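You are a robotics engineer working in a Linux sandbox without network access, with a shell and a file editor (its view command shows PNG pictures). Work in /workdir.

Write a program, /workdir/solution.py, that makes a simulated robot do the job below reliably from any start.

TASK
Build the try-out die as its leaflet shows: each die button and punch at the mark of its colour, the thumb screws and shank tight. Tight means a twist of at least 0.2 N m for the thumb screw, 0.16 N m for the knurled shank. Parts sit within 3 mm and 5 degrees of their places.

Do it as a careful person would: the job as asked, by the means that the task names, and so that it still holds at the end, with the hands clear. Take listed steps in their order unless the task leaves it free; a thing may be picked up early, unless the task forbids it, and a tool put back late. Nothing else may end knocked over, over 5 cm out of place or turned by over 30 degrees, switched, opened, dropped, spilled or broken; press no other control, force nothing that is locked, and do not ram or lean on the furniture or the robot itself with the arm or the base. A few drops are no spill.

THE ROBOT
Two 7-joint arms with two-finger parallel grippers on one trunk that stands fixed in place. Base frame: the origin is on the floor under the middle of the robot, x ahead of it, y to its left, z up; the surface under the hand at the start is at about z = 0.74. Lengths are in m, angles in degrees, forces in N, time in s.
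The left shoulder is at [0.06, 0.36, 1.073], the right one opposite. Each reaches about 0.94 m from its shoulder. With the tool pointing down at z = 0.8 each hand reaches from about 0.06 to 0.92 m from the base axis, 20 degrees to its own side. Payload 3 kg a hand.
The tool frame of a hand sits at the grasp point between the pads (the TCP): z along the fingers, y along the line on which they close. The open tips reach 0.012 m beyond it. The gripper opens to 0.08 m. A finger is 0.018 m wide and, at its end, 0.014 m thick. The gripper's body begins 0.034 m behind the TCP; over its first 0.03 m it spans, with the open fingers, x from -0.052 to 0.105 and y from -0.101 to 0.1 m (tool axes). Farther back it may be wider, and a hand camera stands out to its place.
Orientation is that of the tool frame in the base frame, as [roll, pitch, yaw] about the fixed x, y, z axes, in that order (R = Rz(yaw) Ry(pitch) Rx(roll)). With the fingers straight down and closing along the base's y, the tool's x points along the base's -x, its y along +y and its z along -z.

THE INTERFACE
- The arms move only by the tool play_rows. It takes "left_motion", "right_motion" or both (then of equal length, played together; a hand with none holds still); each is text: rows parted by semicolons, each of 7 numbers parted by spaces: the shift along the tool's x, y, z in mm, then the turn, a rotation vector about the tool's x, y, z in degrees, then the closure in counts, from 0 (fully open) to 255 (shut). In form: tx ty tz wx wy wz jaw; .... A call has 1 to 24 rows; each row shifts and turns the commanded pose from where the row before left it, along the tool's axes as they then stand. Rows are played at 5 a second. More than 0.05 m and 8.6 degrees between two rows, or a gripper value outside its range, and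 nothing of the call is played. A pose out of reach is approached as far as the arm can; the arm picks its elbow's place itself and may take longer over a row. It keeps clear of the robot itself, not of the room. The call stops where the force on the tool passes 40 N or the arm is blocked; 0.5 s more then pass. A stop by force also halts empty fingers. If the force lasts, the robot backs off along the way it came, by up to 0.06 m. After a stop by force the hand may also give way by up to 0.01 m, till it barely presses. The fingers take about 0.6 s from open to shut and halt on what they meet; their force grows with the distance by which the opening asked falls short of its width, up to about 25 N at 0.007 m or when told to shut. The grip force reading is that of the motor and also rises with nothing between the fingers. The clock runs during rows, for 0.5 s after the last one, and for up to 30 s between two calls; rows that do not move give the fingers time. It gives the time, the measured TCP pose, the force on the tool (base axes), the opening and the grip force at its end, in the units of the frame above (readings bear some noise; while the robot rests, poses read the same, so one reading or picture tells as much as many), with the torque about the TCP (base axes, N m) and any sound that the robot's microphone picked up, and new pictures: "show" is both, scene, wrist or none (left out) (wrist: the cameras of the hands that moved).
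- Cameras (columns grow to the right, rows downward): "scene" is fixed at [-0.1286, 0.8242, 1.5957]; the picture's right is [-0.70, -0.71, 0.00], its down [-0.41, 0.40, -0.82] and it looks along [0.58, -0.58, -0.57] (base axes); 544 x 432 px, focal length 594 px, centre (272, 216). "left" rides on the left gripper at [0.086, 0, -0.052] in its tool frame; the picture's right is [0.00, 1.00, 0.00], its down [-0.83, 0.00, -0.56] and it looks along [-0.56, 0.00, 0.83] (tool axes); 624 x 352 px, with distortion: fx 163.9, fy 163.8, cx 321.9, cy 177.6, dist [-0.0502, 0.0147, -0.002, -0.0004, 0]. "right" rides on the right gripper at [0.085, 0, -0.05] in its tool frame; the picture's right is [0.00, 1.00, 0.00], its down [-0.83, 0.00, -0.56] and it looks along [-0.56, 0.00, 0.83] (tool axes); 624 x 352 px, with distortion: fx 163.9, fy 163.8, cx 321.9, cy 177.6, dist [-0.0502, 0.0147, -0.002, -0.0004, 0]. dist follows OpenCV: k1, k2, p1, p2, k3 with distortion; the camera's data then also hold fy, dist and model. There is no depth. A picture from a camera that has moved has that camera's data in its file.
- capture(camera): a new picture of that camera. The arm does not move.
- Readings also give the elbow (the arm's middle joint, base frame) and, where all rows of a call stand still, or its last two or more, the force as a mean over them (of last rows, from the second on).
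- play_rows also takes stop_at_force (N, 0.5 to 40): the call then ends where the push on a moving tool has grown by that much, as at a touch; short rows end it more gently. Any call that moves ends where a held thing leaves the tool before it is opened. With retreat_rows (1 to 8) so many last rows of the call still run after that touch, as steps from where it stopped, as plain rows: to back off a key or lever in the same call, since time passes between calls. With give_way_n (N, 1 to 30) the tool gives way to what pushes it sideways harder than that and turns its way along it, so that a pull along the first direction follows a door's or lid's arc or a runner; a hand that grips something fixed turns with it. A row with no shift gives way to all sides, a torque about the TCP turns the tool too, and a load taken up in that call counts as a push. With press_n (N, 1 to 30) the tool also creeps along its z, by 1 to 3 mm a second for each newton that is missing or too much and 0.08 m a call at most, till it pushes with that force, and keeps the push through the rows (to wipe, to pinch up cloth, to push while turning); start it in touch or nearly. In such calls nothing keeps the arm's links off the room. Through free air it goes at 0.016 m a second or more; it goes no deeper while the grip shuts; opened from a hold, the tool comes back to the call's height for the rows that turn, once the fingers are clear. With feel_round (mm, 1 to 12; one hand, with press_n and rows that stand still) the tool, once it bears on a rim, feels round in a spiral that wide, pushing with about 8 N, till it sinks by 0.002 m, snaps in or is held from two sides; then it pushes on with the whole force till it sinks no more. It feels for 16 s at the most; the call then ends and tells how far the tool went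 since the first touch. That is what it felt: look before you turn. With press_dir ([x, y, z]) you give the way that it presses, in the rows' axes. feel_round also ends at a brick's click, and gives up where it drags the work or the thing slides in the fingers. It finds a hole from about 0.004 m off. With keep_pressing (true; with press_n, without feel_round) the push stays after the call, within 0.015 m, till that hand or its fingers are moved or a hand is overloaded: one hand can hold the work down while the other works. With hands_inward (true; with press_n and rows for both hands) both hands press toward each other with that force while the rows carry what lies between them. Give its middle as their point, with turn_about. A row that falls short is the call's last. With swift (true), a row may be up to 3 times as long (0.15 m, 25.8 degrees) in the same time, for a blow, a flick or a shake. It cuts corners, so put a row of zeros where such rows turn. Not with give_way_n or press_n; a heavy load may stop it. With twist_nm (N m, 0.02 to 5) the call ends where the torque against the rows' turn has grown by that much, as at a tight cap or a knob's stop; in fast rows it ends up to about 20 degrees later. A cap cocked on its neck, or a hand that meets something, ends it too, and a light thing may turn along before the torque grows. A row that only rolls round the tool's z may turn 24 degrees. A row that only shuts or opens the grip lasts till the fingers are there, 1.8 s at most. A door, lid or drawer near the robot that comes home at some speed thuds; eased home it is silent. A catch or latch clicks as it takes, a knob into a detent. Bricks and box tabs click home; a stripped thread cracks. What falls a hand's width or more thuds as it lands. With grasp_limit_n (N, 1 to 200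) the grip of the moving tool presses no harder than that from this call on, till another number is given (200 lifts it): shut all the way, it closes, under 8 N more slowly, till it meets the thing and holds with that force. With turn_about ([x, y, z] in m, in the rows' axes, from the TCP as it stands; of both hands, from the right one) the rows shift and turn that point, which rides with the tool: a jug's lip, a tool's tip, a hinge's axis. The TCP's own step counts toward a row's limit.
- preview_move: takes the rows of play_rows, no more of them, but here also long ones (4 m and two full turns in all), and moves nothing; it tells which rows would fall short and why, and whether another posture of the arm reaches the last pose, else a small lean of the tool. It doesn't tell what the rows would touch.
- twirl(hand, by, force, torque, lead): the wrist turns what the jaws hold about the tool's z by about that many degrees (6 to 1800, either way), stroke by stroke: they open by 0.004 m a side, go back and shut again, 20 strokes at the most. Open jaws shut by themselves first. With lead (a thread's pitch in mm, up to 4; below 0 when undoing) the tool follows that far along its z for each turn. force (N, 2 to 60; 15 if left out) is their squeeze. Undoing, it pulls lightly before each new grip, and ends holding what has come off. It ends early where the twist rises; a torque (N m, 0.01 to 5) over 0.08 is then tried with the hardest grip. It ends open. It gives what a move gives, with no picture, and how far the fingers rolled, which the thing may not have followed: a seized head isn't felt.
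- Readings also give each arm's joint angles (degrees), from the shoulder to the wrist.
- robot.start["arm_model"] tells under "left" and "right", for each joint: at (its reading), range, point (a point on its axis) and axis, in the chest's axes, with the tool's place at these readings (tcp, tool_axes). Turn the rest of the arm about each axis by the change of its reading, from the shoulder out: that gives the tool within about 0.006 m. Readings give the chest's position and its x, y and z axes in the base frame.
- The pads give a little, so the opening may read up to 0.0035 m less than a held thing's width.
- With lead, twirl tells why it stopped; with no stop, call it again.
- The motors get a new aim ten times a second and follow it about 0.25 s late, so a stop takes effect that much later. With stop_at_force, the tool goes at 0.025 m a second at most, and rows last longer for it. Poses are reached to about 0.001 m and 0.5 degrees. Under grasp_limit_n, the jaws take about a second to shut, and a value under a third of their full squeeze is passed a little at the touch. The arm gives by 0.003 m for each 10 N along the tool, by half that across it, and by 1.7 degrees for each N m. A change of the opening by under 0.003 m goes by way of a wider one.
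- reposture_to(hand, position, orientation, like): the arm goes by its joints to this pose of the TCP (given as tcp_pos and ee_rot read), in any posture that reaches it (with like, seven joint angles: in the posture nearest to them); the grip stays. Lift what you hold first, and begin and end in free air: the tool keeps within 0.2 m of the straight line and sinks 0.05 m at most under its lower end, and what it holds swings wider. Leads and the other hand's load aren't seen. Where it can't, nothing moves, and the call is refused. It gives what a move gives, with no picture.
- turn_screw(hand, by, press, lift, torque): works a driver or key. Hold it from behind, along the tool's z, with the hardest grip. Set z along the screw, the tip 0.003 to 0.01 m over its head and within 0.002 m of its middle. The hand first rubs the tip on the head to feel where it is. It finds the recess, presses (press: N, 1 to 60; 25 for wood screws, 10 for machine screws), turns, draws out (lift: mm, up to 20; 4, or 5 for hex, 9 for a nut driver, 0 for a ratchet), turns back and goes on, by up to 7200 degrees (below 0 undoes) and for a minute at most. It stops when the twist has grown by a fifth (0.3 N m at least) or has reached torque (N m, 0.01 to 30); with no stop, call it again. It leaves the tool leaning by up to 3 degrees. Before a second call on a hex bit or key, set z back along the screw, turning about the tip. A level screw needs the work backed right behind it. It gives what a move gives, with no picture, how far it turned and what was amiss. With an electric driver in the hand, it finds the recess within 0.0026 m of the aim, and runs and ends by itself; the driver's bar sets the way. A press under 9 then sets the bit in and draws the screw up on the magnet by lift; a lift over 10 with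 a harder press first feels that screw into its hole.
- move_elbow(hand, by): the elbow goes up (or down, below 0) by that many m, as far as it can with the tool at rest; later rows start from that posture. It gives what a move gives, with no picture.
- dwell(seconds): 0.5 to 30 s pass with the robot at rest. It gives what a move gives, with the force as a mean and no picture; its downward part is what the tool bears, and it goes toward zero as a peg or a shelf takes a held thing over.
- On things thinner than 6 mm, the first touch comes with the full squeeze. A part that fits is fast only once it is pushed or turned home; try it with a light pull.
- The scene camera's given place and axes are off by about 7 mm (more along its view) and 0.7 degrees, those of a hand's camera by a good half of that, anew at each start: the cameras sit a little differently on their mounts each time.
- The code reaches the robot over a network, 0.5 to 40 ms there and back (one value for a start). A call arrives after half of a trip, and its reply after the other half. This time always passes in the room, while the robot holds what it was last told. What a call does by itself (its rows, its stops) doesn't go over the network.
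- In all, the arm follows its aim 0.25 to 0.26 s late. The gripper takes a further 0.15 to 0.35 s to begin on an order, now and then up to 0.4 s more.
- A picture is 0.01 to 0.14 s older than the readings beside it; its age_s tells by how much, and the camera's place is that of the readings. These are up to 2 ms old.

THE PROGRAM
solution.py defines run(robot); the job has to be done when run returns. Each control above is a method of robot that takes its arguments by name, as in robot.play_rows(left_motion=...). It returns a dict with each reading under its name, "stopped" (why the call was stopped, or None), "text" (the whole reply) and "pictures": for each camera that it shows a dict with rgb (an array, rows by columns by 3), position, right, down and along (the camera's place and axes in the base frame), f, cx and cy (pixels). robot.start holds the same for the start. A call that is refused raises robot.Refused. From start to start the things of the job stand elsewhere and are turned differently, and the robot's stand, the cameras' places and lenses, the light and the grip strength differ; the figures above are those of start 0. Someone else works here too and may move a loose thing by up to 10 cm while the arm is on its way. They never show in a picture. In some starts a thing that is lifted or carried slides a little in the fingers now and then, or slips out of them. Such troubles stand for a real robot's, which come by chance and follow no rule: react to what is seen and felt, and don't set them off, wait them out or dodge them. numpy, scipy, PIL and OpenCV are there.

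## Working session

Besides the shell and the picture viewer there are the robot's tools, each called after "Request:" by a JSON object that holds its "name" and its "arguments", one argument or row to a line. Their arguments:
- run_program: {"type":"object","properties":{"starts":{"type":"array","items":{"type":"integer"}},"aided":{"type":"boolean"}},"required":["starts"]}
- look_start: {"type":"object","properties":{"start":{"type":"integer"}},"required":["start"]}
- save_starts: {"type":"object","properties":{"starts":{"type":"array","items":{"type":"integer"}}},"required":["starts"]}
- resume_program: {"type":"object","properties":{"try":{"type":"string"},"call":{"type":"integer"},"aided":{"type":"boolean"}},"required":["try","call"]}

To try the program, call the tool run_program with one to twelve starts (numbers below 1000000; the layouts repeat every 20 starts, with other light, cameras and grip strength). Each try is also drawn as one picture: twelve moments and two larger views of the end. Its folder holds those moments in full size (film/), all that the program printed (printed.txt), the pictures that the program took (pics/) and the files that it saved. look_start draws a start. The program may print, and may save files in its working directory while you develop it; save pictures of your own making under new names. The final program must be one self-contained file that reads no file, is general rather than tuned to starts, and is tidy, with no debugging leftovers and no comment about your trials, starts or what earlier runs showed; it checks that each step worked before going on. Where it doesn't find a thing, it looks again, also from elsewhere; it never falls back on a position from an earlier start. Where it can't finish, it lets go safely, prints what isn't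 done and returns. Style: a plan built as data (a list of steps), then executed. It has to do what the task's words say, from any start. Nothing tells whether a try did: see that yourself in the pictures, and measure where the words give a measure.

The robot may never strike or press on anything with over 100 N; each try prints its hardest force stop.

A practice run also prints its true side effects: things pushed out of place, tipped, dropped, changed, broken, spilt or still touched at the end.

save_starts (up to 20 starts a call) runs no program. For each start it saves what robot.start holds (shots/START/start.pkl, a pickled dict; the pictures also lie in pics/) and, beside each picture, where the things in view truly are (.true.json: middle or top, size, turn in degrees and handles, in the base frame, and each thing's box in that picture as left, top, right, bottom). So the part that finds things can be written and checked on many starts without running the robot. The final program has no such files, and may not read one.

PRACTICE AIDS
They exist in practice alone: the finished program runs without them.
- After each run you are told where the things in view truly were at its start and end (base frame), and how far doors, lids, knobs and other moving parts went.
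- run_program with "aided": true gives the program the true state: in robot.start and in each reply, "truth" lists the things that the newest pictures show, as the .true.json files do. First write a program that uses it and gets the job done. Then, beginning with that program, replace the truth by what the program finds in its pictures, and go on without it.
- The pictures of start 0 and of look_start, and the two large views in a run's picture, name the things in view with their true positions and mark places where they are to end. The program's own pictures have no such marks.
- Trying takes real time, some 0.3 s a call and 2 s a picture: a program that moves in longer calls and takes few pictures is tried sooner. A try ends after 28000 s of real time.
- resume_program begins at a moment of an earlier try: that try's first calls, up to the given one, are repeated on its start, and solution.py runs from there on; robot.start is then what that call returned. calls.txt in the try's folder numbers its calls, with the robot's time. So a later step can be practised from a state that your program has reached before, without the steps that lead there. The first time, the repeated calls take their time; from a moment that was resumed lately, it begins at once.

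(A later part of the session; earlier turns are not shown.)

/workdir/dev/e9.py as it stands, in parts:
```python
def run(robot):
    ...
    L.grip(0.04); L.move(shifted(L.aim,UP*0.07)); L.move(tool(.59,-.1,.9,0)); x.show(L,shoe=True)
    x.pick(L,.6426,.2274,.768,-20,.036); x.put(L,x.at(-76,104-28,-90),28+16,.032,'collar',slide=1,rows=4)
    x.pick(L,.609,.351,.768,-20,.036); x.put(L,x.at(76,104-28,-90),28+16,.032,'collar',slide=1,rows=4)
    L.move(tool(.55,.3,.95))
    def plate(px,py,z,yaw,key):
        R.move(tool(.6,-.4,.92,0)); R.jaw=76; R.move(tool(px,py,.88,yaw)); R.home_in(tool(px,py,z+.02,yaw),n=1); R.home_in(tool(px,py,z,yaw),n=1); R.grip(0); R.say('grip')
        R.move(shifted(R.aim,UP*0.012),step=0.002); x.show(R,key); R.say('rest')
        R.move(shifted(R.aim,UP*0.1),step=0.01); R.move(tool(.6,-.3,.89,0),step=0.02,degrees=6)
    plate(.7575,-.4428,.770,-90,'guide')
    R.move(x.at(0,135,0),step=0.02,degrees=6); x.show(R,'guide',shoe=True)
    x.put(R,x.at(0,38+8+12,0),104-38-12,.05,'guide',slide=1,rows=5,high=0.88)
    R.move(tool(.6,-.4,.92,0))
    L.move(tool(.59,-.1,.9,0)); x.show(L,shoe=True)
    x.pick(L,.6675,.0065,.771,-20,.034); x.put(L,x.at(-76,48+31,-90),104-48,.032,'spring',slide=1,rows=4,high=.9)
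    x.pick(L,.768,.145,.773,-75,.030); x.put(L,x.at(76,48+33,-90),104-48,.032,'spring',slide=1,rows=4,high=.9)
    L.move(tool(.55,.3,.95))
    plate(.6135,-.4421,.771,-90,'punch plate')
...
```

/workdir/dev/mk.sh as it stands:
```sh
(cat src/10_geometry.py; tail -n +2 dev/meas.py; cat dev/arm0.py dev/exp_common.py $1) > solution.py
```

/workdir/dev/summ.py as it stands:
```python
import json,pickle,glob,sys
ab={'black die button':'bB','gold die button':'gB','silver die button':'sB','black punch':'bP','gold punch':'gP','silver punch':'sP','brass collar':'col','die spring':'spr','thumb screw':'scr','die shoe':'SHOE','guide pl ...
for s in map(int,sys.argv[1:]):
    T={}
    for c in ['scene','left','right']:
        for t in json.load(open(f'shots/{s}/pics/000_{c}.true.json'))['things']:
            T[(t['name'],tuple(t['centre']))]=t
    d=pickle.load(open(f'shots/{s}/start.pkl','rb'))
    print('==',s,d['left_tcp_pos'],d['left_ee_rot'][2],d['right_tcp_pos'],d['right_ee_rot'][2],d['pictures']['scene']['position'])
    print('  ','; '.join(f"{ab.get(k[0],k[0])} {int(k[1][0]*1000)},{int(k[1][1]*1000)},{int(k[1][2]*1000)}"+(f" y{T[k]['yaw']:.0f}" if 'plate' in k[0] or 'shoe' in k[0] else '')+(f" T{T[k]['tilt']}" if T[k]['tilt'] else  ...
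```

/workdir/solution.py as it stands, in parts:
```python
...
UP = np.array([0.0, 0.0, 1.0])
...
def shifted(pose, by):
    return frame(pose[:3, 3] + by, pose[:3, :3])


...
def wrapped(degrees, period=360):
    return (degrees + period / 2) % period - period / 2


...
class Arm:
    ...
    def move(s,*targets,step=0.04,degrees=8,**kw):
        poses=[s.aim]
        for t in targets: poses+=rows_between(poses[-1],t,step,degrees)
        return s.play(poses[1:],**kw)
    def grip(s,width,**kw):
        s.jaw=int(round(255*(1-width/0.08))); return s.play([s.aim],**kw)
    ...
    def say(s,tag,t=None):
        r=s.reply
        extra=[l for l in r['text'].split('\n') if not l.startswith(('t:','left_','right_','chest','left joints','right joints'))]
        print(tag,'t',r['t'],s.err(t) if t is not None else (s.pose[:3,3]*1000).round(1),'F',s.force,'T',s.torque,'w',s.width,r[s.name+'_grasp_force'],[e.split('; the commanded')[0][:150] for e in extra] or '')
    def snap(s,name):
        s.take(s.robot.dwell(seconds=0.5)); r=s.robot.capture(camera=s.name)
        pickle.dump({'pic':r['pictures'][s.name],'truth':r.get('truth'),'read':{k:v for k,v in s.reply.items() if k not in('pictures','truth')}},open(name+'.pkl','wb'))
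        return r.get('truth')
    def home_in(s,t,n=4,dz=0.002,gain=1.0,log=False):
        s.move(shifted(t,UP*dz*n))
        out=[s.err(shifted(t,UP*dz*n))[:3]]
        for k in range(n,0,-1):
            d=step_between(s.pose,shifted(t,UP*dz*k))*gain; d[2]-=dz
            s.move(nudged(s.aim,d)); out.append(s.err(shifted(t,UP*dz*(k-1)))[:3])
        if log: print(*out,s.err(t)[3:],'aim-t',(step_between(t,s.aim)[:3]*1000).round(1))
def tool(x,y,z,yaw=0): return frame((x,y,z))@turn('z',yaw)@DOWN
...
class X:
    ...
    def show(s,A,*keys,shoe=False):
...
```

View /workdir/start0/pics/000_scene.png

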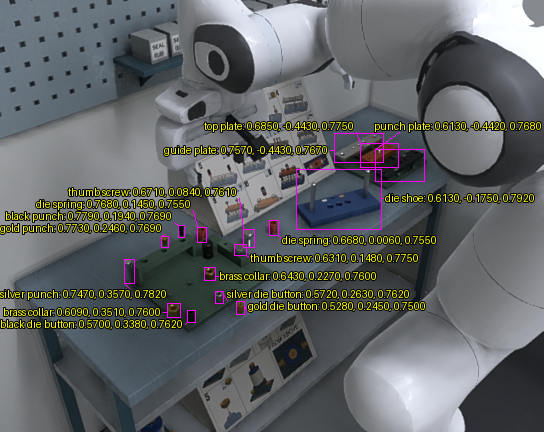

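```bash
cd /workdir; python - <<'E'
s=open('dev/e9.py').read()
old=s[s.index("    def plate("):s.index("    plate(.7575")]
new='''    def plate(px,py,z,yaw,key):
      for k in range(3):
        R.move(tool(.6,-.4,.92,0)); R.jaw=76; R.move(tool(px,py,.88,yaw))
        t=[t for t in R.snap('p_%s%d'%(key[:3],k)) if key in t['name']][0]; px,py=t['centre'][:2]; yaw=-90+wrapped(t['yaw']+90,180); print(t)
        R.home_in(tool(px,py,z+.02,yaw),n=1); R.home_in(tool(px,py,z,yaw),n=1); R.grip(0); R.say('grip')
        R.move(shifted(R.aim,UP*0.012),step=0.002); x.show(R,key); R.say('rest')
        R.move(shifted(R.aim,UP*0.1),step=0.01); R.say('up')
        if R.width>0.03: R.move(tool(.6,-.3,.89,0),step=0.02,degrees=6); R.say('carried')
        if R.width>0.03: return
'''
s=s.replace(old,new)
open('dev/e9.py','w').write(s)
E
sh dev/mk.sh dev/e9.py; python -c "import ast;ast.parse(open('solution.py').read())"
```

```text
(no output)
```

Request:
{"name": "run_program", "arguments": {
  "starts": [0],
  "aided": true
}}

```text
start 0: the program ran to its end; ended at 545 s after 294 calls; force stops 4, the hardest at 46 N; side effects: none; picture: runs/011_start0/film.png
truly, at the start (base frame, m): die shoe middle [0.613, -0.175, 0.792], turned 69.0 degrees; gold die button middle [0.528, 0.245, 0.75], turned -138.0 degrees; gold punch middle [0.773, 0.246, 0.769], turned -100.0 degrees; black die button middle [0.57, 0.338, 0.762], turned -105.0 degrees; black punch middle [0.779, 0.194, 0.769], turned -143.0 degrees; silver die button middle [0.572, 0.263, 0.762], turned -90.0 degrees; silver punch middle [0.747, 0.357, 0.782], turned -30.0 degrees; brass collar middle [0.643, 0.227, 0.76], turned -167.0 degrees; die spring middle [0.668, 0.006, 0.755],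 turned 134.0 degrees; brass collar middle [0.609, 0.351, 0.76], turned 70.0 degrees; die spring middle [0.768, 0.145, 0.755], turned 83.0 degrees; guide plate middle [0.757, -0.443, 0.767], turned -90.0 degrees; punch plate middle [0.613, -0.442, 0.768], turned -90.0 degrees; top plate middle [0.685, -0.443, 0.775], turned -90.0 degrees; thumb screw middle [0.631, 0.148, 0.775], turned -90.0 degrees; thumb screw middle [0.671, 0.084, 0.761], turned -78.0 degrees
truly, at the end (base frame, m): die shoe middle [0.59, -0.102, 0.792], turned 93.0 degrees; gold die button middle [0.528, 0.245, 0.75], turned -138.0 degrees; black die button middle [0.57, 0.338, 0.762], turned -105.0 degrees; silver die button middle [0.572, 0.263, 0.762], turned -90.0 degrees; brass collar middle [0.599, 0.287, 0.76], turned -132.0 degrees; die spring middle [0.594, -0.178, 0.793], turned 156.0 degrees; brass collar middle [0.587, -0.026, 0.77], turned 96.0 degrees; die spring middle [0.587, -0.026, 0.804], turned 160.0 degrees; guide plate middle [0.59, -0.102, 0.778], turned 93.0 degrees; punch plate middle [0.59, -0.102, 0.82], turned -87.0 degrees; top plate middle [0.591, -0.104, 0.844], turned -87.0 degrees; thumb screw middle [0.593, -0.151, 0.838], turned -30.0 degrees; thumb screw middle [0.71, 0.128, 0.773], turned -40.0 degrees; knurled shank middle [0.699, 0.184, 0.772], turned -123.0 degrees; plate board middle [0.685, -0.443, 0.751], turned -90.0 degrees; try-out die leaflet middle [0.844, -0.108, 0.873], turned -92.0 degrees
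ped: it turns too hard, or the strokes slip, at about 0.14 N m']
    q24 thumb screw in shoe [-49.4   0.6  97. ] in tool [ 1.1  1.4 34.4] -30.0 4
grip t 509.3 [-0.5  0.5  0.7  0.   0.  -0.4] F [ 0.  -0.7 -0.2] T [0.02 0.01 0.01] w 0.0238 25.4 
over t 514.8 [ 0.1 -0.3 25.5 -0.3  0.1  0. ] F [-0.1 -0.6 -0.3] T [ 0.04 -0.03 -0.05] w 0.0 19.3 
  in t 517.7 [-0.1 -0.6  6.2  0.1  0.1  0.1] F [ 1.  -0.1  5.9] T [ 0.07 -0.05  0.03] w 0.0 19.1 
    q25 thumb screw in shoe [-49.5  -0.4  98. ] in tool [-84.  -48.2  30.1] -30.0 4
s rolled: 0.0
strokes: 0
stopped: the jaws are shut, and hold nothing
twirl t 520.7 [-0.3 -0.4  6.4  0.1  0.3  0.1] F [-0.4 -0.5 -0.1] T [ 0.05  0.   -0.02] w 0.0 19.2 ['fingers rolled: 0.0', 'strokes: 0', 'stopped: the jaws are shut, and hold nothing']
    q26 thumb screw in shoe [-49.5  -0.4  98. ] in tool [-84.4 -48.1  30.3] -30.0 4
grip t 529.9 [ 4.   0.7 27.   1.  -1.6  0.5] F [-0.4 -0.2 -0.2] T [ 0.   -0.01  0.02] w 0.0001 19.1 ['stops so far: 4, the hardest at 46 N']
over t 535.7 [ 0.2 -0.6 12.4  0.2 -0.3 -0.1] F [-0.6 -0.1 -0.7] T [-0.01  0.01  0.02] w 0.0001 19.6 ['stops so far: 4, the hardest at 46 N']
  in t 538.6 [  0.5  -0.2 -11.5   0.1  -0.4  -0.1] F [-1.4  1.1  5. ] T [ 0.02 -0.02  0.02] w 0.0001 20.2 ['stops so far: 4, the hardest at 46 N']
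so far: 4, the hardest at 46 N
fingers rolled: 0.0
strokes: 0
stopped: the jaws are shut, and hold nothing
twirl t 541.6 [  0.    0.  -11.4   0.2  -0.3  -0.1] F [ 0.6 -0.8  0.1] T [-0.01 -0.01  0.01] w 0.0001 19.8 ['stops so far: 4, the hardest at 46 N', 'fingers rolled: 0.0', 'strokes: 0', 'stopped: the jaws are shut, and hold nothing']
    shoe [0.59, -0.102, 0.792] 93.0 [ 590.26 -102.15] 92.65
    q29 die shoe in shoe [ 0.2  0.3 52. ] in tool [ -0.6  -1.3 127.3] 93.0 0
    q29 gold punch in shoe [-24.9  -0.6  64. ] in tool [-22.7 -13.1 115.2] -144.0 1
    q29 black punch in shoe [ 0.2  0.3 66. ] in tool [ -0.6  -1.2 113.3] 171.0 1
    q29 silver punch in shoe [26.1 -1.  75. ] in tool [ 21.2  12.9 104.4] -108.0 6
    q29 die spring in shoe [-75.9  -0.2  53. ] in tool [-66.7 -39.1 126.1] 156.0 4
    q29 die spring in shoe [76.2 -0.3 64. ] in tool [ 64.9  37.4 115.5] 160.0 4
    q29 guide plate in shoe [ 0.2  0.3 38. ] in tool [ -0.6  -1.4 141.3] 93.0 4
    q29 punch plate in shoe [ 0.2  0.3 80. ] in tool [-0.6 -1.2 99.3] -87.0 4
    q29 top plate in shoe [ -1.9  -0.7 104. ] in tool [-2.9 -1.3 75.3] -87.0 8
    q29 thumb screw in shoe [-48.9  -0.5  98. ] in tool [-43.5 -25.1  81.2] -30.0 4
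```

```bash
cd /workdir; cut -c1-200 runs/011_start0/printed.txt | sed -e 's/ T \[[^]]*\]//' | head -130
```

```text
    shoe [0.59, -0.102, 0.792] 93.0 [ 590.05 -101.64] 92.89
grip t 26.1 [-0.1  0.  -0.4  0.3  0.3  0.2] F [0.8 0.  0.1] w 0.0 19.8 
over t 33.1 [ 0.1  0.3 45.2 -0.5 -0.1  0. ] F [-0.2 -0.3 -1.1] w 0.0 19.4 
  in t 34.5 [ 0.2  0.1 40.4 -0.5 -0.1  0.1] F [-3.7  4.   9.7] w 0.0 19.9 
  slid t 35.5 [-0.1  0.4 40.4 -0.7 -0.3  0.1] F [0.2 0.7 0.4] w 0.0 19.7 ['stopped in row 3 (left hand): the force on the tool changed by as much as was asked']
  open t 36.7 [ 0.4 -0.1 40.2 -0.7 -0.3  0.1] F [-0.1 -0.1  0.2] w 0.0321 0.1 
grip t 47.1 [ 0.4  0.4 -0.8 -0.  -0.1 -0.1] F [ 0.6 -0.4 -0.1] w 0.0235 24.8 
over t 53.8 [-1.   0.1 46.2  0.3  0.2 -0.4] F [-0.1 -0.8 -0.6] w 0.0235 25.3 
  in t 55.1 [ 0.7 -0.3 36.3  0.3  0.  -0.4] F [ 3.  -0.4  0.3] w 0.0235 25.1 
  slid t 57.7 [ 0.5 -0.2  0.3  0.3  0.1 -0.5] F [3.6 1.4 0.7] w 0.0235 25.1 
  open t 58.8 [-0.8  0.  -0.8 -0.1  0.4 -0.5] F [0.4 0.8 0.1] w 0.0324 0.0 
    q02 brass collar in shoe [75.7 -0.8 30. ] in tool [ -1.9  -0.4 148.5] 93.0 0
{'name': 'guide plate', 'centre': [0.757, -0.443, 0.767], 'size': [0.18, 0.04, 0.01], 'yaw': -90.0, 'tilt': 0, 'foot_top_z': [0.762, 0.772]}
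grip t 74.7 [ 757.5 -444.   768.7] F [-1.8  0.5  0.4] w 0.0401 25.2 
    q03 guide plate in shoe [-349.3 -149.5   40. ] in tool [1.  0.2 1.5] -90.0 0
rest t 77.6 [ 756.8 -444.   781.5] F [-0.2  0.  -4.8] w 0.0401 25.9 
up t 80.3 [ 756.9 -443.3  881. ] F [-0.7  0.4 -5.3] w 0.0401 24.7 
carried t 84.0 [ 597.4 -298.   890.5] F [ 0.5 -0.2 -5.4] w 0.0401 25.2 
    shoe [0.59, -0.102, 0.792] 93.0 [ 590.19 -101.71] 93.04
    q04 guide plate in shoe [  0.8   1.1 133. ] in tool [ 0.8 -0.4  2.2] 93.0 0
over t 91.6 [-0.2 -0.5 55.5  0.1  0.   0.3] F [-0.1 -0.8 -5.1] w 0.0401 25.5 
  in t 93.1 [ 0.2  0.6 44.1 -0.2  0.3 -0.2] F [ 1.   0.6 -5.5] w 0.0401 24.6 
  slid t 96.0 [ 0.3  0.7 -0.1 -0.1  0.1 -0.2] F [ 0.4 -1.5 -5.2] w 0.0401 25.2 
  open t 97.1 [ 0.1  0.3  0.  -0.1  0.1 -0.2] F [ 0.  -0.3  0.5] w 0.0502 0.1 
    q05 guide plate in shoe [-0.3  0.2 38. ] in tool [  0.5   0.3 102.5] 93.0 5
    shoe [0.59, -0.102, 0.792] 93.0 [ 590.29 -101.69] 92.9
grip t 112.7 [ 0.8  0.  -0.3  0.1 -0.1  0.2] F [ 0.  -0.1 -0.2] w 0.0211 25.1 
over t 118.2 [ 0.1  0.2 57.1  0.1 -0.3 -0.2] F [-0.2  0.4 -1.8] w 0.0211 24.8 
  in t 119.5 [ 0.1  0.3 43.2  0.1 -0.3 -0.1] F [-0.3  0.2 -0.4] w 0.0211 25.6 
  slid t 122.2 [ 0.3  0.3  0.3  0.1 -0.3 -0.1] F [-0.1 -0.8  1. ] w 0.0211 25.3 
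  open t 123.7 [ 0.3  0.3  0.4  0.1 -0.3 -0.1] F [-0.7 -0.1  0.5] w 0.0322 0.0 
    q07 die spring in shoe [-76.4   0.1  52. ] in tool [  0.8  -0.9 107.7] 156.0 3
grip t 133.5 [-0.1 -0.3 -0.7  0.   0.2  0.3] F [ 0.1 -0.9  1.1] w 0.021 25.1 
over t 140.3 [ 0.1 -0.9 56.8 -0.   0.   0.1] F [-0.3  0.1 -0.1] w 0.021 25.1 
  in t 141.7 [-0.1 -0.3 43.  -0.   0.   0.1] F [0.5 0.8 0.4] w 0.021 25.0 
  slid t 144.4 [ 0.2 -0.9  0.9 -0.   0.   0.1] F [ 0.5 -0.1  0.8] w 0.021 25.4 
  open t 145.5 [ 0.2 -0.9  0.8 -0.   0.   0.1] F [ 0.4 -0.6  0.1] w 0.0321 0.2 
    q08 die spring in shoe [74.8 -0.5 64. ] in tool [-0.9 -1.2 94.3] 161.0 1
{'name': 'punch plate', 'centre': [0.613, -0.442, 0.768], 'size': [0.18, 0.04, 0.012], 'yaw': -90.0, 'tilt': 0, 'foot_top_z': [0.762, 0.774]}
grip t 160.3 [ 613.4 -441.4  771.2] F [-1.9  1.5  3.4] w 0.0399 25.1 
    q09 punch plate in shoe [-342.    -5.4   40. ] in tool [-1.1  0.2  3.7] -90.0 0
rest t 163.2 [ 612.8 -441.9  783.7] F [-0.1 -0.4 -5.6] w 0.0399 25.0 
up t 165.7 [ 612.3 -442.4  883.6] F [ 1.2  0.  -5.9] w 0.0399 25.7 
carried t 169.2 [ 599.2 -301.8  889.9] F [ 0.   0.  -6.4] w 0.0399 25.0 
    shoe [0.59, -0.102, 0.792] 93.0 [ 589.73 -101.48] 92.63
    q10 punch plate in shoe [ -0.5  -0.2 131. ] in tool [-1.  -0.   2.9] -87.0 0
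over t 176.7 [-0.3 -0.  27.9 -0.   0.   0.2] F [ 0.3 -0.2 -5.6] w 0.0399 25.4 
  in t 178.2 [ 0.6  0.3 11.3 -0.   0.   0.1] F [ 1.2 -0.2 -6.6] w 0.0399 24.9 
  slid t 179.3 [0.4 0.3 0.8 0.4 0.  0.1] F [ 0.7 -0.2 -4.6] w 0.0401 24.3 
  open t 180.8 [-0.3 -0.2 -0.1 -0.4  0.1  0.1] F [ 0.4 -0.8 -0.6] w 0.0499 0.2 
    q11 punch plate in shoe [-0.5 -0.2 80. ] in tool [-1.5 -0.8 59. ] -87.0 4
    shoe [0.59, -0.102, 0.792] 93.0 [ 590.21 -101.97] 93.03
grip t 197.2 [ 0.3 -0.1 -1.5 -0.   0.  -0. ] F [0.  0.4 0.4] w 0.0139 24.8 
over t 203.9 [-0.   0.1 44.9 -0.2 -0.1 -0. ] F [ 0.   0.3 -0.6] w 0.0142 24.7 
  in t 206.0 [ 0.2  0.4 17.1 -0.2 -0.  -0. ] F [-0.6 -1.1 -1.2] w 0.0142 25.4 
  slid t 207.6 [ 0.3  0.2  0.3 -0.2 -0.  -0. ] F [-0.8 -0.1 -0.3] w 0.0142 24.8 
  open t 209.0 [ 0.3  0.2  0.1 -0.2 -0.  -0. ] F [-0.3  0.6  0.1] w 0.0239 0.2 
    q13 gold punch in shoe [-25.    0.5  64. ] in tool [ -0.6  -0.5 106.2] -150.0 1
grip t 220.1 [ 0.2 -0.2  0.3 -0.1  0.3  0.1] F [-0.5  0.2 -0.4] w 0.0139 24.9 
over t 226.5 [ 0.3  0.4 44.4  0.2  0.  -0.1] F [-0.2  0.1 -0.7] w 0.0139 24.9 
  in t 228.6 [ 0.1  0.5 17.7 -0.2 -0.2 -0.1] F [-0.2 -0.7 -0.6] w 0.0139 25.4 
  slid t 230.1 [-0.   0.2 -0.5 -0.2 -0.2 -0.1] F [-0.1  0.  -0.7] w 0.0139 25.0 
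  open t 231.2 [-0.   0.2  0.  -0.2 -0.2 -0.1] F [-1.  -0.3  1.4] w 0.0239 0.0 
    q14 black punch in shoe [-0.   0.2 66. ] in tool [ -0.5   0.4 104.2] 172.0 0
grip t 241.3 [ 1.  -4.5  8.1 -0.4  0.1 -0.5] F [-7.2 -6.8 28.1] w 0.0142 25.2 
over t 247.9 [ 0.  -0.6 44.9 -0.3 -0.2  0.3] F [-1.4  0.  -0.6] w 0.0141 24.6 
  in t 250.0 [ 0.1 -0.5 18.4 -0.1  0.1  0.1] F [ 0.1  0.3 -0.8] w 0.0141 25.3 
  slid t 251.6 [ 0.1  0.4  6.3 -0.1 -0.   0.1] F [-0.5  0.1  1. ] w 0.0141 24.3 ['stopped in row 5 (left hand): the force on the tool changed by as much as was asked']
  open t 253.0 [ 0.   0.5  6.4 -0.1 -0.   0.1] F [-0.6  0.3  0. ] w 0.0237 0.1 
    q15 silver punch in shoe [24.9 -1.1 74. ] in tool [-0.4  1.  96.3] -107.0 5
{'name': 'top plate', 'centre': [0.685, -0.443, 0.775], 'size': [0.124, 0.04, 0.026], 'yaw': -90.0, 'tilt': 0, 'foot_top_z': [0.762, 0.788]}
grip t 268.5 [ 685.8 -442.3  773.1] F [-0.4  0.7 -0.1] w 0.0397 25.4 
    q16 top plate in shoe [-345.6  -77.6   47. ] in tool [-0.1  0.3 -2.3] -90.0 0
rest t 271.4 [ 685.7 -442.9  784.7] F [-0.3 -0.3 -1.9] w 0.0397 25.1 
up t 273.9 [ 685.4 -440.8  885.3] F [ 0.7 -0.5 -1.3] w 0.0397 25.4 
carried t 277.7 [ 599.6 -299.6  891.2] F [ 0.  -0.8 -2.1] w 0.0397 25.2 
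    shoe [0.59, -0.102, 0.792] 93.0 [ 590.43 -101.62] 92.79
    q18 top plate in shoe [  0.6   0.4 136. ] in tool [ 0.1 -0.5 -1.8] -87.0 1
over t 295.1 [ 0.8  0.  13.1  0.5  0.   0. ] F [ 0.3 -1.4  5.2] w 0.0397 25.4 
  in t 297.2 [ 0.3 -0.2 13.   0.5  0.  -0.1] F [ 0.  -0.9  4.7] w 0.0397 25.4 
  open t 298.8 [ 0.3 -0.3 13.1  0.5  0.  -0.1] F [0.9 0.4 0.7] w 0.0498 0.1 
    q19 top plate in shoe [ -2.4  -0.5 104. ] in tool [-1.9  1.3 32.3] -86.0 8
    shoe [0.59, -0.102, 0.792] 93.0 [ 590.16 -101.63] 92.86
grip t 313.8 [-0.2 -0.7 -0.5  0.2  0.1  0.1] F [ 0.4  0.  -0.2] w 0.024 25.1 
over t 319.8 [ 0.5  0.3 25.5  0.5  0.2  0.2] F [-0.5  0.4 -0.8] w 0.024 24.5 
  in t 322.7 [ 0.2  0.1 18.3  0.4 -0.   0.2] F [-0.3 -0.3  5.7] w 0.024 24.8 
    q21 thumb screw in shoe [-47.5  -0.5 122. ] in tool [ 0.2  0.5 18.2] -87.0 1
s rolled: 1080.0
strokes: 8
twirl t 402.9 [   0.    -2.9    7.8   -0.3    0.4 -141.3] F [ 0.1 -1.  -0.7] w 0.0384 0.1 ['fingers rolled: 1080.0', 'strokes: 8']
    q22 thumb screw in shoe [-49.4   0.6  99. ] in tool [-0.8 -1.2 30.8] -68.0 4
s rolled: 601.0
strokes: 6
twirl t 468.1 [ -0.5  -4.3   6.1   0.3   0.3 135.6] F [-0.2 -0.1  0.1] w 0.0377 0.0 ['fingers rolled: 601.0', 'strokes: 6']
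    q23 thumb screw in shoe [-49.4   0.6  98. ] in tool [-2.9  0.5 30.1] 48.0 4
s rolled: 127.0
strokes: 3
stopped: it turns too hard, or the strokes slip, at about 0.14 N m
twirl t 498.7 [  -0.9    0.5    9.4   -0.7   -0.3 -142. ] F [-0.5 -1.1  0.6] w 0.0381 0.0 ['fingers rolled: 127.0', 'strokes: 3', 'stopped: it turns too hard, or the strokes slip
    q24 thumb screw in shoe [-49.4   0.6  97. ] in tool [ 1.1  1.4 34.4] -30.0 4
grip t 509.3 [-0.5  0.5  0.7  0.   0.  -0.4] F [ 0.  -0.7 -0.2] w 0.0238 25.4 
over t 514.8 [ 0.1 -0.3 25.5 -0.3  0.1  0. ] F [-0.1 -0.6 -0.3] w 0.0 19.3 
  in t 517.7 [-0.1 -0.6  6.2  0.1  0.1  0.1] F [ 1.  -0.1  5.9] w 0.0 19.1 
    q25 thumb screw in shoe [-49.5  -0.4  98. ] in tool [-84.  -48.2  30.1] -30.0 4
s rolled: 0.0
strokes: 0
stopped: the jaws are shut, and hold nothing
twirl t 520.7 [-0.3 -0.4  6.4  0.1  0.3  0.1] F [-0.4 -0.5 -0.1] w 0.0 19.2 ['fingers rolled: 0.0', 'strokes: 0', 'stopped: the jaws are shut, and hold nothing']
    q26 thumb screw in shoe [-49.5  -0.4  98. ] in tool [-84.4 -48.1  30.3] -30.0 4
grip t 529.9 [ 4.   0.7 27.   1.  -1.6  0.5] F [-0.4 -0.2 -0.2] w 0.0001 19.1 ['stops so far: 4, the hardest at 46 N']
over t 535.7 [ 0.2 -0.6 12.4  0.2 -0.3 -0.1] F [-0.6 -0.1 -0.7] w 0.0001 19.6 ['stops so far: 4, the hardest at 46 N']
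  in t 538.6 [  0.5  -0.2 -11.5   0.1  -0.4  -0.1] F [-1.4  1.1  5. ] w 0.0001 20.2 ['stops so far: 4, the hardest at 46 N']
so far: 4, the hardest at 46 N
fingers rolled: 0.0
strokes: 0
stopped: the jaws are shut, and hold nothing
twirl t 541.6 [  0.    0.  -11.4   0.2  -0.3  -0.1] F [ 0.6 -0.8  0.1] w 0.0001 19.8 ['stops so far: 4, the hardest at 46 N', 'fingers rolled: 0.0', 'strokes: 0', 'stopped: the j
    shoe [0.59, -0.102, 0.792] 93.0 [ 590.26 -102.15] 92.65
    q29 die shoe in shoe [ 0.2  0.3 52. ] in tool [ -0.6  -1.3 127.3] 93.0 0
    q29 gold punch in shoe [-24.9  -0.6  64. ] in tool [-22.7 -13.1 115.2] -144.0 1
    q29 black punch in shoe [ 0.2  0.3 66. ] in tool [ -0.6  -1.2 113.3] 171.0 1
    q29 silver punch in shoe [26.1 -1.  75. ] in tool [ 21.2  12.9 104.4] -108.0 6
    q29 die spring in shoe [-75.9  -0.2  53. ] in tool [-66.7 -39.1 126.1] 156.0 4
    q29 die spring in shoe [76.2 -0.3 64. ] in tool [ 64.9  37.4 115.5] 160.0 4
    q29 guide plate in shoe [ 0.2  0.3 38. ] in tool [ -0.6  -1.4 141.3] 93.0 4
    q29 punch plate in shoe [ 0.2  0.3 80. ] in tool [-0.6 -1.2 99.3] -87.0 4
    q29 top plate in shoe [ -1.9  -0.7 104. ] in tool [-2.9 -1.3 75.3] -87.0 8
    q29 thumb screw in shoe [-48.9  -0.5  98. ] in tool [-43.5 -25.1  81.2] -30.0 4
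```

View /workdir/runs/011_start0/film.png

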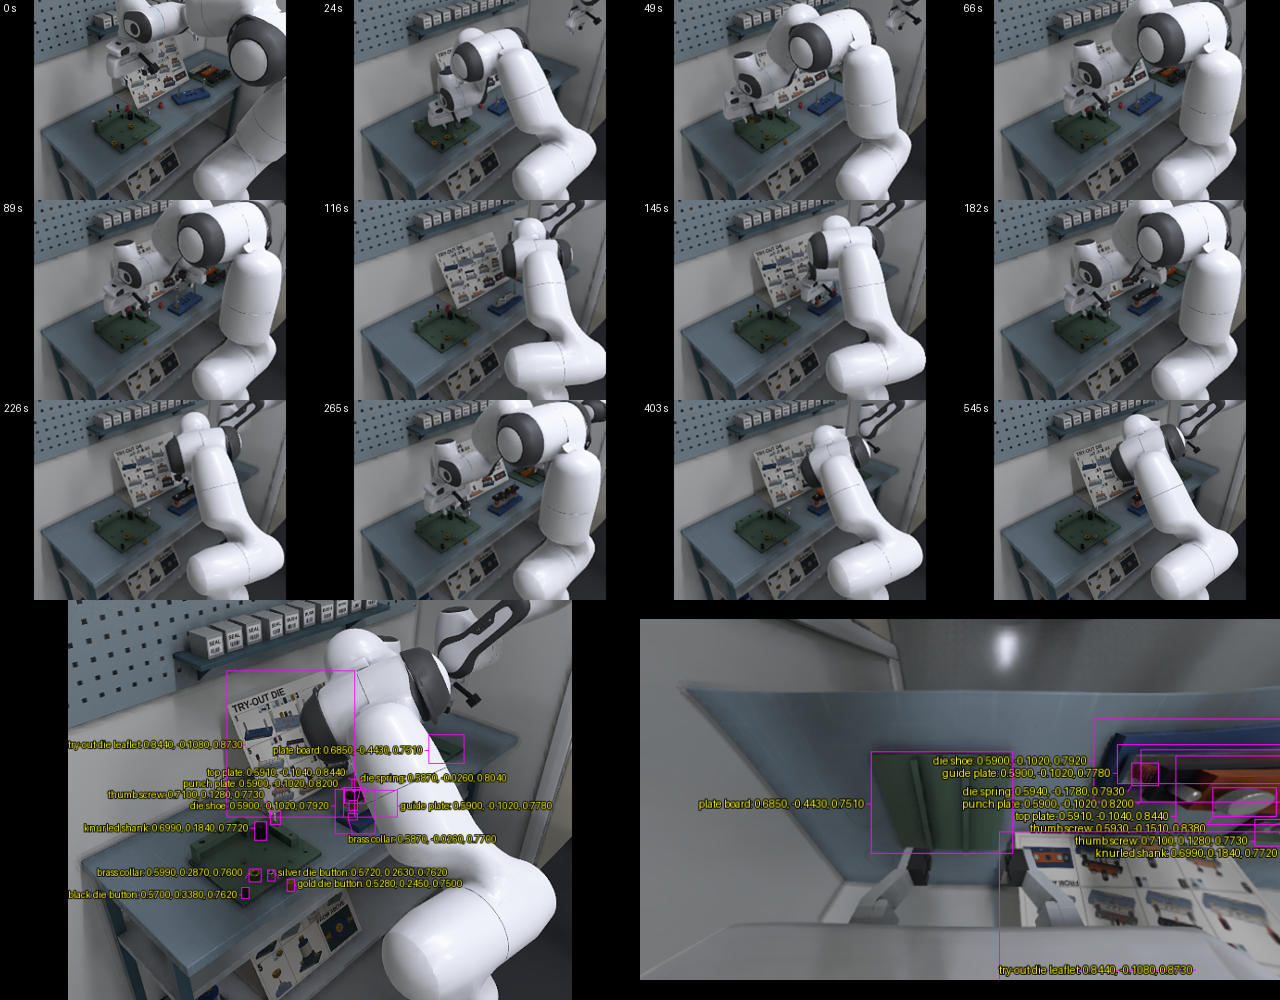

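```bash
cd /workdir; python - <<'E'
import pickle,cv2,numpy as np
ims=[]
for q,box in (('q17',(200,60,440,240)),('q14',(200,40,440,220)),('q19',(200,60,440,240)),('q29',(200,30,440,210))):
    d=pickle.load(open(f'runs/011_start0/{q}.pkl','rb'));im=d['pic']['rgb'][box[1]:box[3],box[0]:box[2],::-1][::-1,::-1]
    im=(np.clip(im/np.percentile(im,99),0,1)**0.8*255).astype('uint8')
    ims.append(cv2.resize(im,None,fx=3,fy=3,interpolation=cv2.INTER_CUBIC))
cv2.imwrite('view/a.png',np.vstack([np.hstack(ims[:2]),np.hstack(ims[2:])]))
ims=[]
for n in range(20):
    s=pickle.load(open(f'shots/{n}/start.pkl','rb'));im=cv2.resize(s['pictures']['scene']['rgb'][...,::-1],None,fx=.6,fy=.6,interpolation=cv2.INTER_AREA);cv2.putText(im,str(n),(5,20),0,.7,(0,255,255),2);ims.append(im)
cv2.imwrite('view/b.png',np.vstack([np.hstack(ims[i:i+5]) for i in range(0,20,5)]))
print(s['arm_model']['left'], s['chest position'], s['chest axes'])
E
python dev/summ.py $(seq 0 19)
```

```text
{'at': [13.13, -1.04, 4.85, 126.38, 0.1, 54.66, 17.92], 'range': [[-164.0, 164.0], [-99.0, 99.0], [-164.0, 164.0], [6.0, 174.0], [-164.0, 164.0], [-33.0, 179.0], [-209.0, 119.0]], 'point': [[0.06, 0.36, 0.0], [0.06, 0.36, 0.0], [0.0544, 0.3613, 0.3159], [0.1328, 0.3358, 0.3174], [0.4762, 0.2246, 0.1626], [0.4762, 0.2246, 0.1626], [0.56, 0.1975, 0.0556]], 'axis': [[0.0, 0.0, -1.0], [0.2272, 0.9738, 0.0], [0.0178, -0.0041, -0.9998], [0.3088, 0.9511, 0.0015], [-0.7761, 0.251, 0.5784], [0.3078, 0.9515, 0.0001], [0.0, 0.0, 1.0]], 'slides': [False, False, False, False, False, False, False], 'tcp': [0.56, 0.1975, -0.0444], 'tool_axes': [[-1.0, 0.0001, 0.0], [0.0001, 1.0, 0.0], [0.0, 0.0, -1.0]]} [0.0001, -0.0001, 1.0731] [[1.0, 0.0, 0.0], [0.0, 1.0, 0.0], [0.0, 0.0, 1.0]]
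== 0 [0.5002, 0.3057, 1.1201] -180.0 [0.5886, -0.1913, 1.1008] 180.0 [-0.1286  0.8242  1.5957]
   bB 570,338,762; bP 779,194,769; col 609,351,760; col 643,227,760; SHOE 613,-175,792 y69; spr 668,6,755; spr 768,145,755; gB 528,245,750; gP 773,246,769; GP 757,-443,767 y-90; PP 613,-442,768 y-90; sB 572,263,762; sP 747,357,782 T2; scr 631,148,775; scr 671,84,761; TP 685,-443,775 y-90
== 1 [0.5309, 0.3128, 1.1044] 180.0 [0.5545, -0.139, 1.05] -180.0 [ 0.2603 -0.0687  1.8786]
   bB 557,329,762; bP 730,228,783; col 540,156,748; col 766,181,752 T90; SHOE 625,-126,792 y-136; spr 673,71,755; spr 782,363,755; gB 583,243,762; gP 778,251,769; GP 720,-440,767 y-85; PP 576,-453,768 y-85; sB 542,259,750; sP 771,300,769; scr 624,52,761; scr 696,183,773; TP 824,-413,753 y98
== 2 [0.5661, 0.1401, 1.0601] -180.0 [0.6289, -0.2575, 1.023] -180.0 [0.0115 0.5685 1.1903]
   bB 578,264,762; bP 806,93,769; col 533,246,748; col 544,-188,748; SHOE 658,-281,792 y-101; spr 631,117,767; spr 657,-5,755; gB 525,166,748 T90; gP 798,161,769; GP 765,-537,767 y-91; PP 621,-535,768 y-91; sB 613,199,762; sP 771,239,769; scr 641,-52,761; scr 725,72,773; TP 693,-536,775 y-91
== 3 [0.4793, -0.075, 1.0031] 180.0 [0.3377, -0.4175, 1.0526] -179.9 [0.4712 0.4727 1.108 ]
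   bB 660,-181,750; bP 605,-437,781; col 394,-348,748; col 612,-148,748; SHOE 276,-598,792 y54; spr 768,-305,755; spr 789,-364,755; gB 521,-266,762; gP 748,-371,769; GP 168,-882,767 y-142; PP 79,-769,768 y-142; sB 536,-223,750; sP 741,-280,769; scr 458,-515,752 T90; scr 506,-398,773; TP 123,-825,775 y-142
== 4 [0.5265, 0.1986, 1.0195] 180.0 [0.6315, -0.188, 0.9997] 180.0 [-0.0231  0.7114  1.1315]
   bB 544,334,750; bP 770,235,769; col 686,-1,748; col 785,382,748; SHOE 601,-172,792 y91; spr 599,47,755; spr 812,195,755; gB 528,191,750; gP 782,278,769; GP 727,-438,767 y-90; PP 583,-438,768 y-90; sB 611,288,762; sP 715,390,769; scr 650,103,761; scr 683,170,773; TP 655,-438,775 y-90
== 5 [0.5819, 0.2303, 0.9926] 180.0 [0.5587, -0.2662, 1.0241] -180.0 [0.1654 0.8274 1.1066]
   bB 533,362,750; bP 786,209,769; col 619,46,748; col 621,419,748; SHOE 601,-160,792 y-84; spr 667,48,755; spr 678,248,767; gB 522,206,750; gP 730,278,783; GP 728,-435,767 y-87; PP 584,-442,768 y-87; sB 558,297,762; sP 715,365,770 T9; scr 611,100,761; scr 651,107,754 T94; TP 656,-439,775 y-87
== 6 [0.4969, 0.2822, 1.0668] 180.0 [0.5154, -0.1605, 1.0437] -180.0 [ 0.2739 -0.1504  1.8617]
   bB 583,333,762; bP 777,226,769; col 577,-21,748; col 677,406,748; SHOE 626,-164,792 y116; spr 522,391,755; spr 719,182,767; gB 537,209,748 T90; gP 784,312,746 T87; GP 747,-434,767 y-90; PP 603,-436,768 y-90; sB 541,304,748 T90; sP 793,319,769; scr 613,101,761; scr 679,128,773; TP 675,-435,775 y-90
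== 7 [0.4733, 0.2227, 1.0234] 180.0 [0.6124, -0.2469, 1.1007] 180.0 [-0.0104  0.6418  1.2677]
   bB 599,347,762; bP 748,204,783 T3; col 660,390,748; col 778,274,748; SHOE 614,-179,792 y-61; spr 555,380,755; spr 815,356,755; gB 540,243,750; gP 730,278,783; GP 717,-443,767 y-93; PP 574,-436,768 y-93; sB 530,297,750; sP 776,359,769; scr 622,100,761; scr 699,95,761; TP 646,-439,775 y-93
== 8 [0.585, 0.1833, 1.1254] -180.0 [0.5283, -0.2422, 1.0683] 180.0 [0.006  0.9694 1.4789]
   bB 615,286,762; bP 740,124,781; col 531,154,748; col 807,276,748; SHOE 642,-245,792 y106; spr 543,325,755; spr 777,335,755; gB 569,199,762; gP 770,229,769; GP 712,-502,767 y-94; PP 568,-492,768 y-94; sB 610,235,762; sP 779,308,752 T100; scr 641,43,761; scr 676,-6,761; TP 640,-497,775 y-94
== 9 [0.4572, 0.2701, 1.0549] 180.0 [0.6086, -0.2181, 1.1292] 180.0 [0.3065 0.8688 1.152 ]
   bB 532,365,750; bP 730,278,783; col 553,155,752 T90; col 669,14,748; SHOE 578,-96,792 y-104; spr 665,136,755; spr 797,228,751 T90; gB 597,231,762; gP 778,293,769; GP 751,-390,767 y-89; PP 607,-392,768 y-89; sB 574,327,762; sP 798,379,769; scr 631,198,775; scr 708,204,773; TP 679,-391,775 y-89
== 10 [0.4918, 0.1947, 1.1255] -180.0 [0.5029, -0.1945, 1.076] 180.0 [0.0779 0.599  1.2282]
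   bB 583,233,762; bP 761,107,769; col 786,243,748; col 810,38,748; SHOE 623,-214,792 y125; spr 718,281,751 T90; spr 823,126,755; gB 530,87,750; gP 760,196,769; GP 756,-551,767 y-95; PP 613,-539,768 y-95; sB 545,196,750; sP 730,228,783; scr 604,-32,761; scr 691,-5,761; TP 685,-545,775 y-95
== 11 [0.5466, 0.27, 1.0427] -180.0 [0.5165, -0.1574, 1.0802] -180.0 [0.1953 0.7336 1.1636]
   bB 577,287,750; bP 711,67,781; col 637,324,748; col 711,268,754 T40; SHOE 621,-164,792 y-44; spr 533,124,755; spr 778,283,755; gB 599,125,762; gP 700,171,758 T87; GP 727,-538,767 y-90; PP 654,-375,753 y101 T4; sB 580,164,762; sP 800,224,769; scr 631,48,775; scr 684,-19,761; TP 808,-553,753 y-78
== 12 [0.5809, 0.2654, 1.1123] 180.0 [0.5311, -0.1216, 1.1026] 180.0 [0.198  0.6802 1.4296]
   bB 606,370,750; bP 768,215,769; col 571,413,748; col 617,274,760; SHOE 610,-135,792 y-64; spr 632,31,755; spr 827,325,755; gB 544,191,750; gP 801,270,769; GP 761,-442,767 y-87; PP 618,-450,768 y-87; sB 583,288,762; sP 763,344,769; scr 631,148,775; scr 679,148,775; TP 689,-446,775 y-87
== 13 [0.4872, 0.3246, 1.0723] 180.0 [0.5412, -0.195, 1.0803] 180.0 [-0.0693  0.0018  1.5272]
   bB 607,430,748 T90; bP 777,224,769; col 557,79,748; col 576,132,748; SHOE 614,-75,792 y121; spr 691,480,755; gB 531,305,750; gP 758,315,769; GP 737,-391,767 y-92; knurled shank 695,279,772; PP 593,-387,768 y-92; sB 539,351,748 T90; sP 793,420,769; scr 631,198,775; scr 707,154,761; TP 665,-389,775 y-92
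== 14 [0.5608, 0.2892, 1.0226] -180.0 [0.4991, -0.1887, 1.1262] -180.0 [ 0.154  -0.097   2.2172]
   bB 573,355,762; bP 748,129,781; col 529,327,748; col 746,375,748; SHOE 623,-110,792 y-70; spr 605,175,767; spr 661,122,767; gB 557,227,762; gP 806,245,769; GP 733,-446,767 y-93; PP 532,-414,746 y90; sB 583,288,762; sP 730,328,783; scr 618,52,761; scr 683,67,761; TP 661,-443,775 y-93
== 15 [0.4853, 0.3472, 1.0104] 180.0 [0.6243, -0.1894, 1.0073] -180.0 [-0.2217  0.8377  1.5507]
   bB 609,471,750; bP 785,234,769; col 584,153,748; col 620,94,748; SHOE 615,-47,792 y-33; spr 689,438,755; spr 829,359,755; gB 536,301,750; gP 783,302,769; GP 727,-403,767 y-97; PP 584,-386,768 y-97; sB 562,339,762; sP 794,386,769; scr 638,165,761; scr 695,178,773; TP 655,-395,775 y-97
== 16 [0.6315, 0.2803, 0.9993] -180.0 [0.6039, -0.218, 1.095] 180.0 [0.0342 1.0493 1.457 ]
   bB 562,422,750; bP 730,228,783; col 532,236,748; col 806,295,748; SHOE 618,-106,792 y-158; spr 668,416,755; spr 701,85,755; gB 569,217,762; gP 697,252,758 T87; GP 704,-443,767 y-90; PP 560,-444,768 y-90; sB 526,275,750; sP 701,334,781; scr 627,119,773; scr 679,148,775; TP 655,-285,753 y-150
== 17 [0.5772, 0.361, 1.0707] -180.0 [0.5692, -0.2137, 1.0824] -180.0 [0.0582 0.7261 1.209 ]
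   bB 595,387,750; bP 772,167,769; col 768,225,748; col 800,298,748; SHOE 618,-106,792 y113; spr 556,95,755; spr 683,342,767; gB 531,269,750; gP 730,278,783; GP 705,-435,767 y-88; PP 561,-441,768 y-88; sB 583,288,762; sP 790,382,769; scr 634,93,748 T73; scr 701,149,774 T9; TP 633,-438,775 y-88
== 18 [0.43, 0.2815, 1.1225] 180.0 [0.5192, -0.1623, 1.0508] 180.0 [0.0758 1.0952 1.5842]
   bB 583,433,762; bP 785,294,769; col 524,-87,748; col 561,508,748; SHOE 635,1,792 y63; spr 610,524,755; spr 812,409,755; gB 530,303,750; gP 708,348,758 T87; GP 723,-340,767 y-90; PP 579,-340,768 y-90; sB 615,390,762; sP 712,497,746 T87; scr 631,248,775; scr 647,167,761; TP 822,-329,753 y-146
== 19 [0.5599, 0.1976, 1.0286] 180.0 [0.4897, -0.2282, 1.0574] -180.0 [ 0.3014 -0.2533  1.8536]
   bB 583,233,762; bP 712,84,781; col 527,216,748; col 567,134,760; SHOE 599,-183,792 y-78; spr 554,293,755; spr 786,190,755; gB 523,127,750; gP 762,145,769; GP 727,-538,767 y-90; PP 612,-357,746 y-175; sB 534,174,750; sP 697,233,781; scr 606,44,773; scr 658,-40,761; TP 600,-540,765 y3
```

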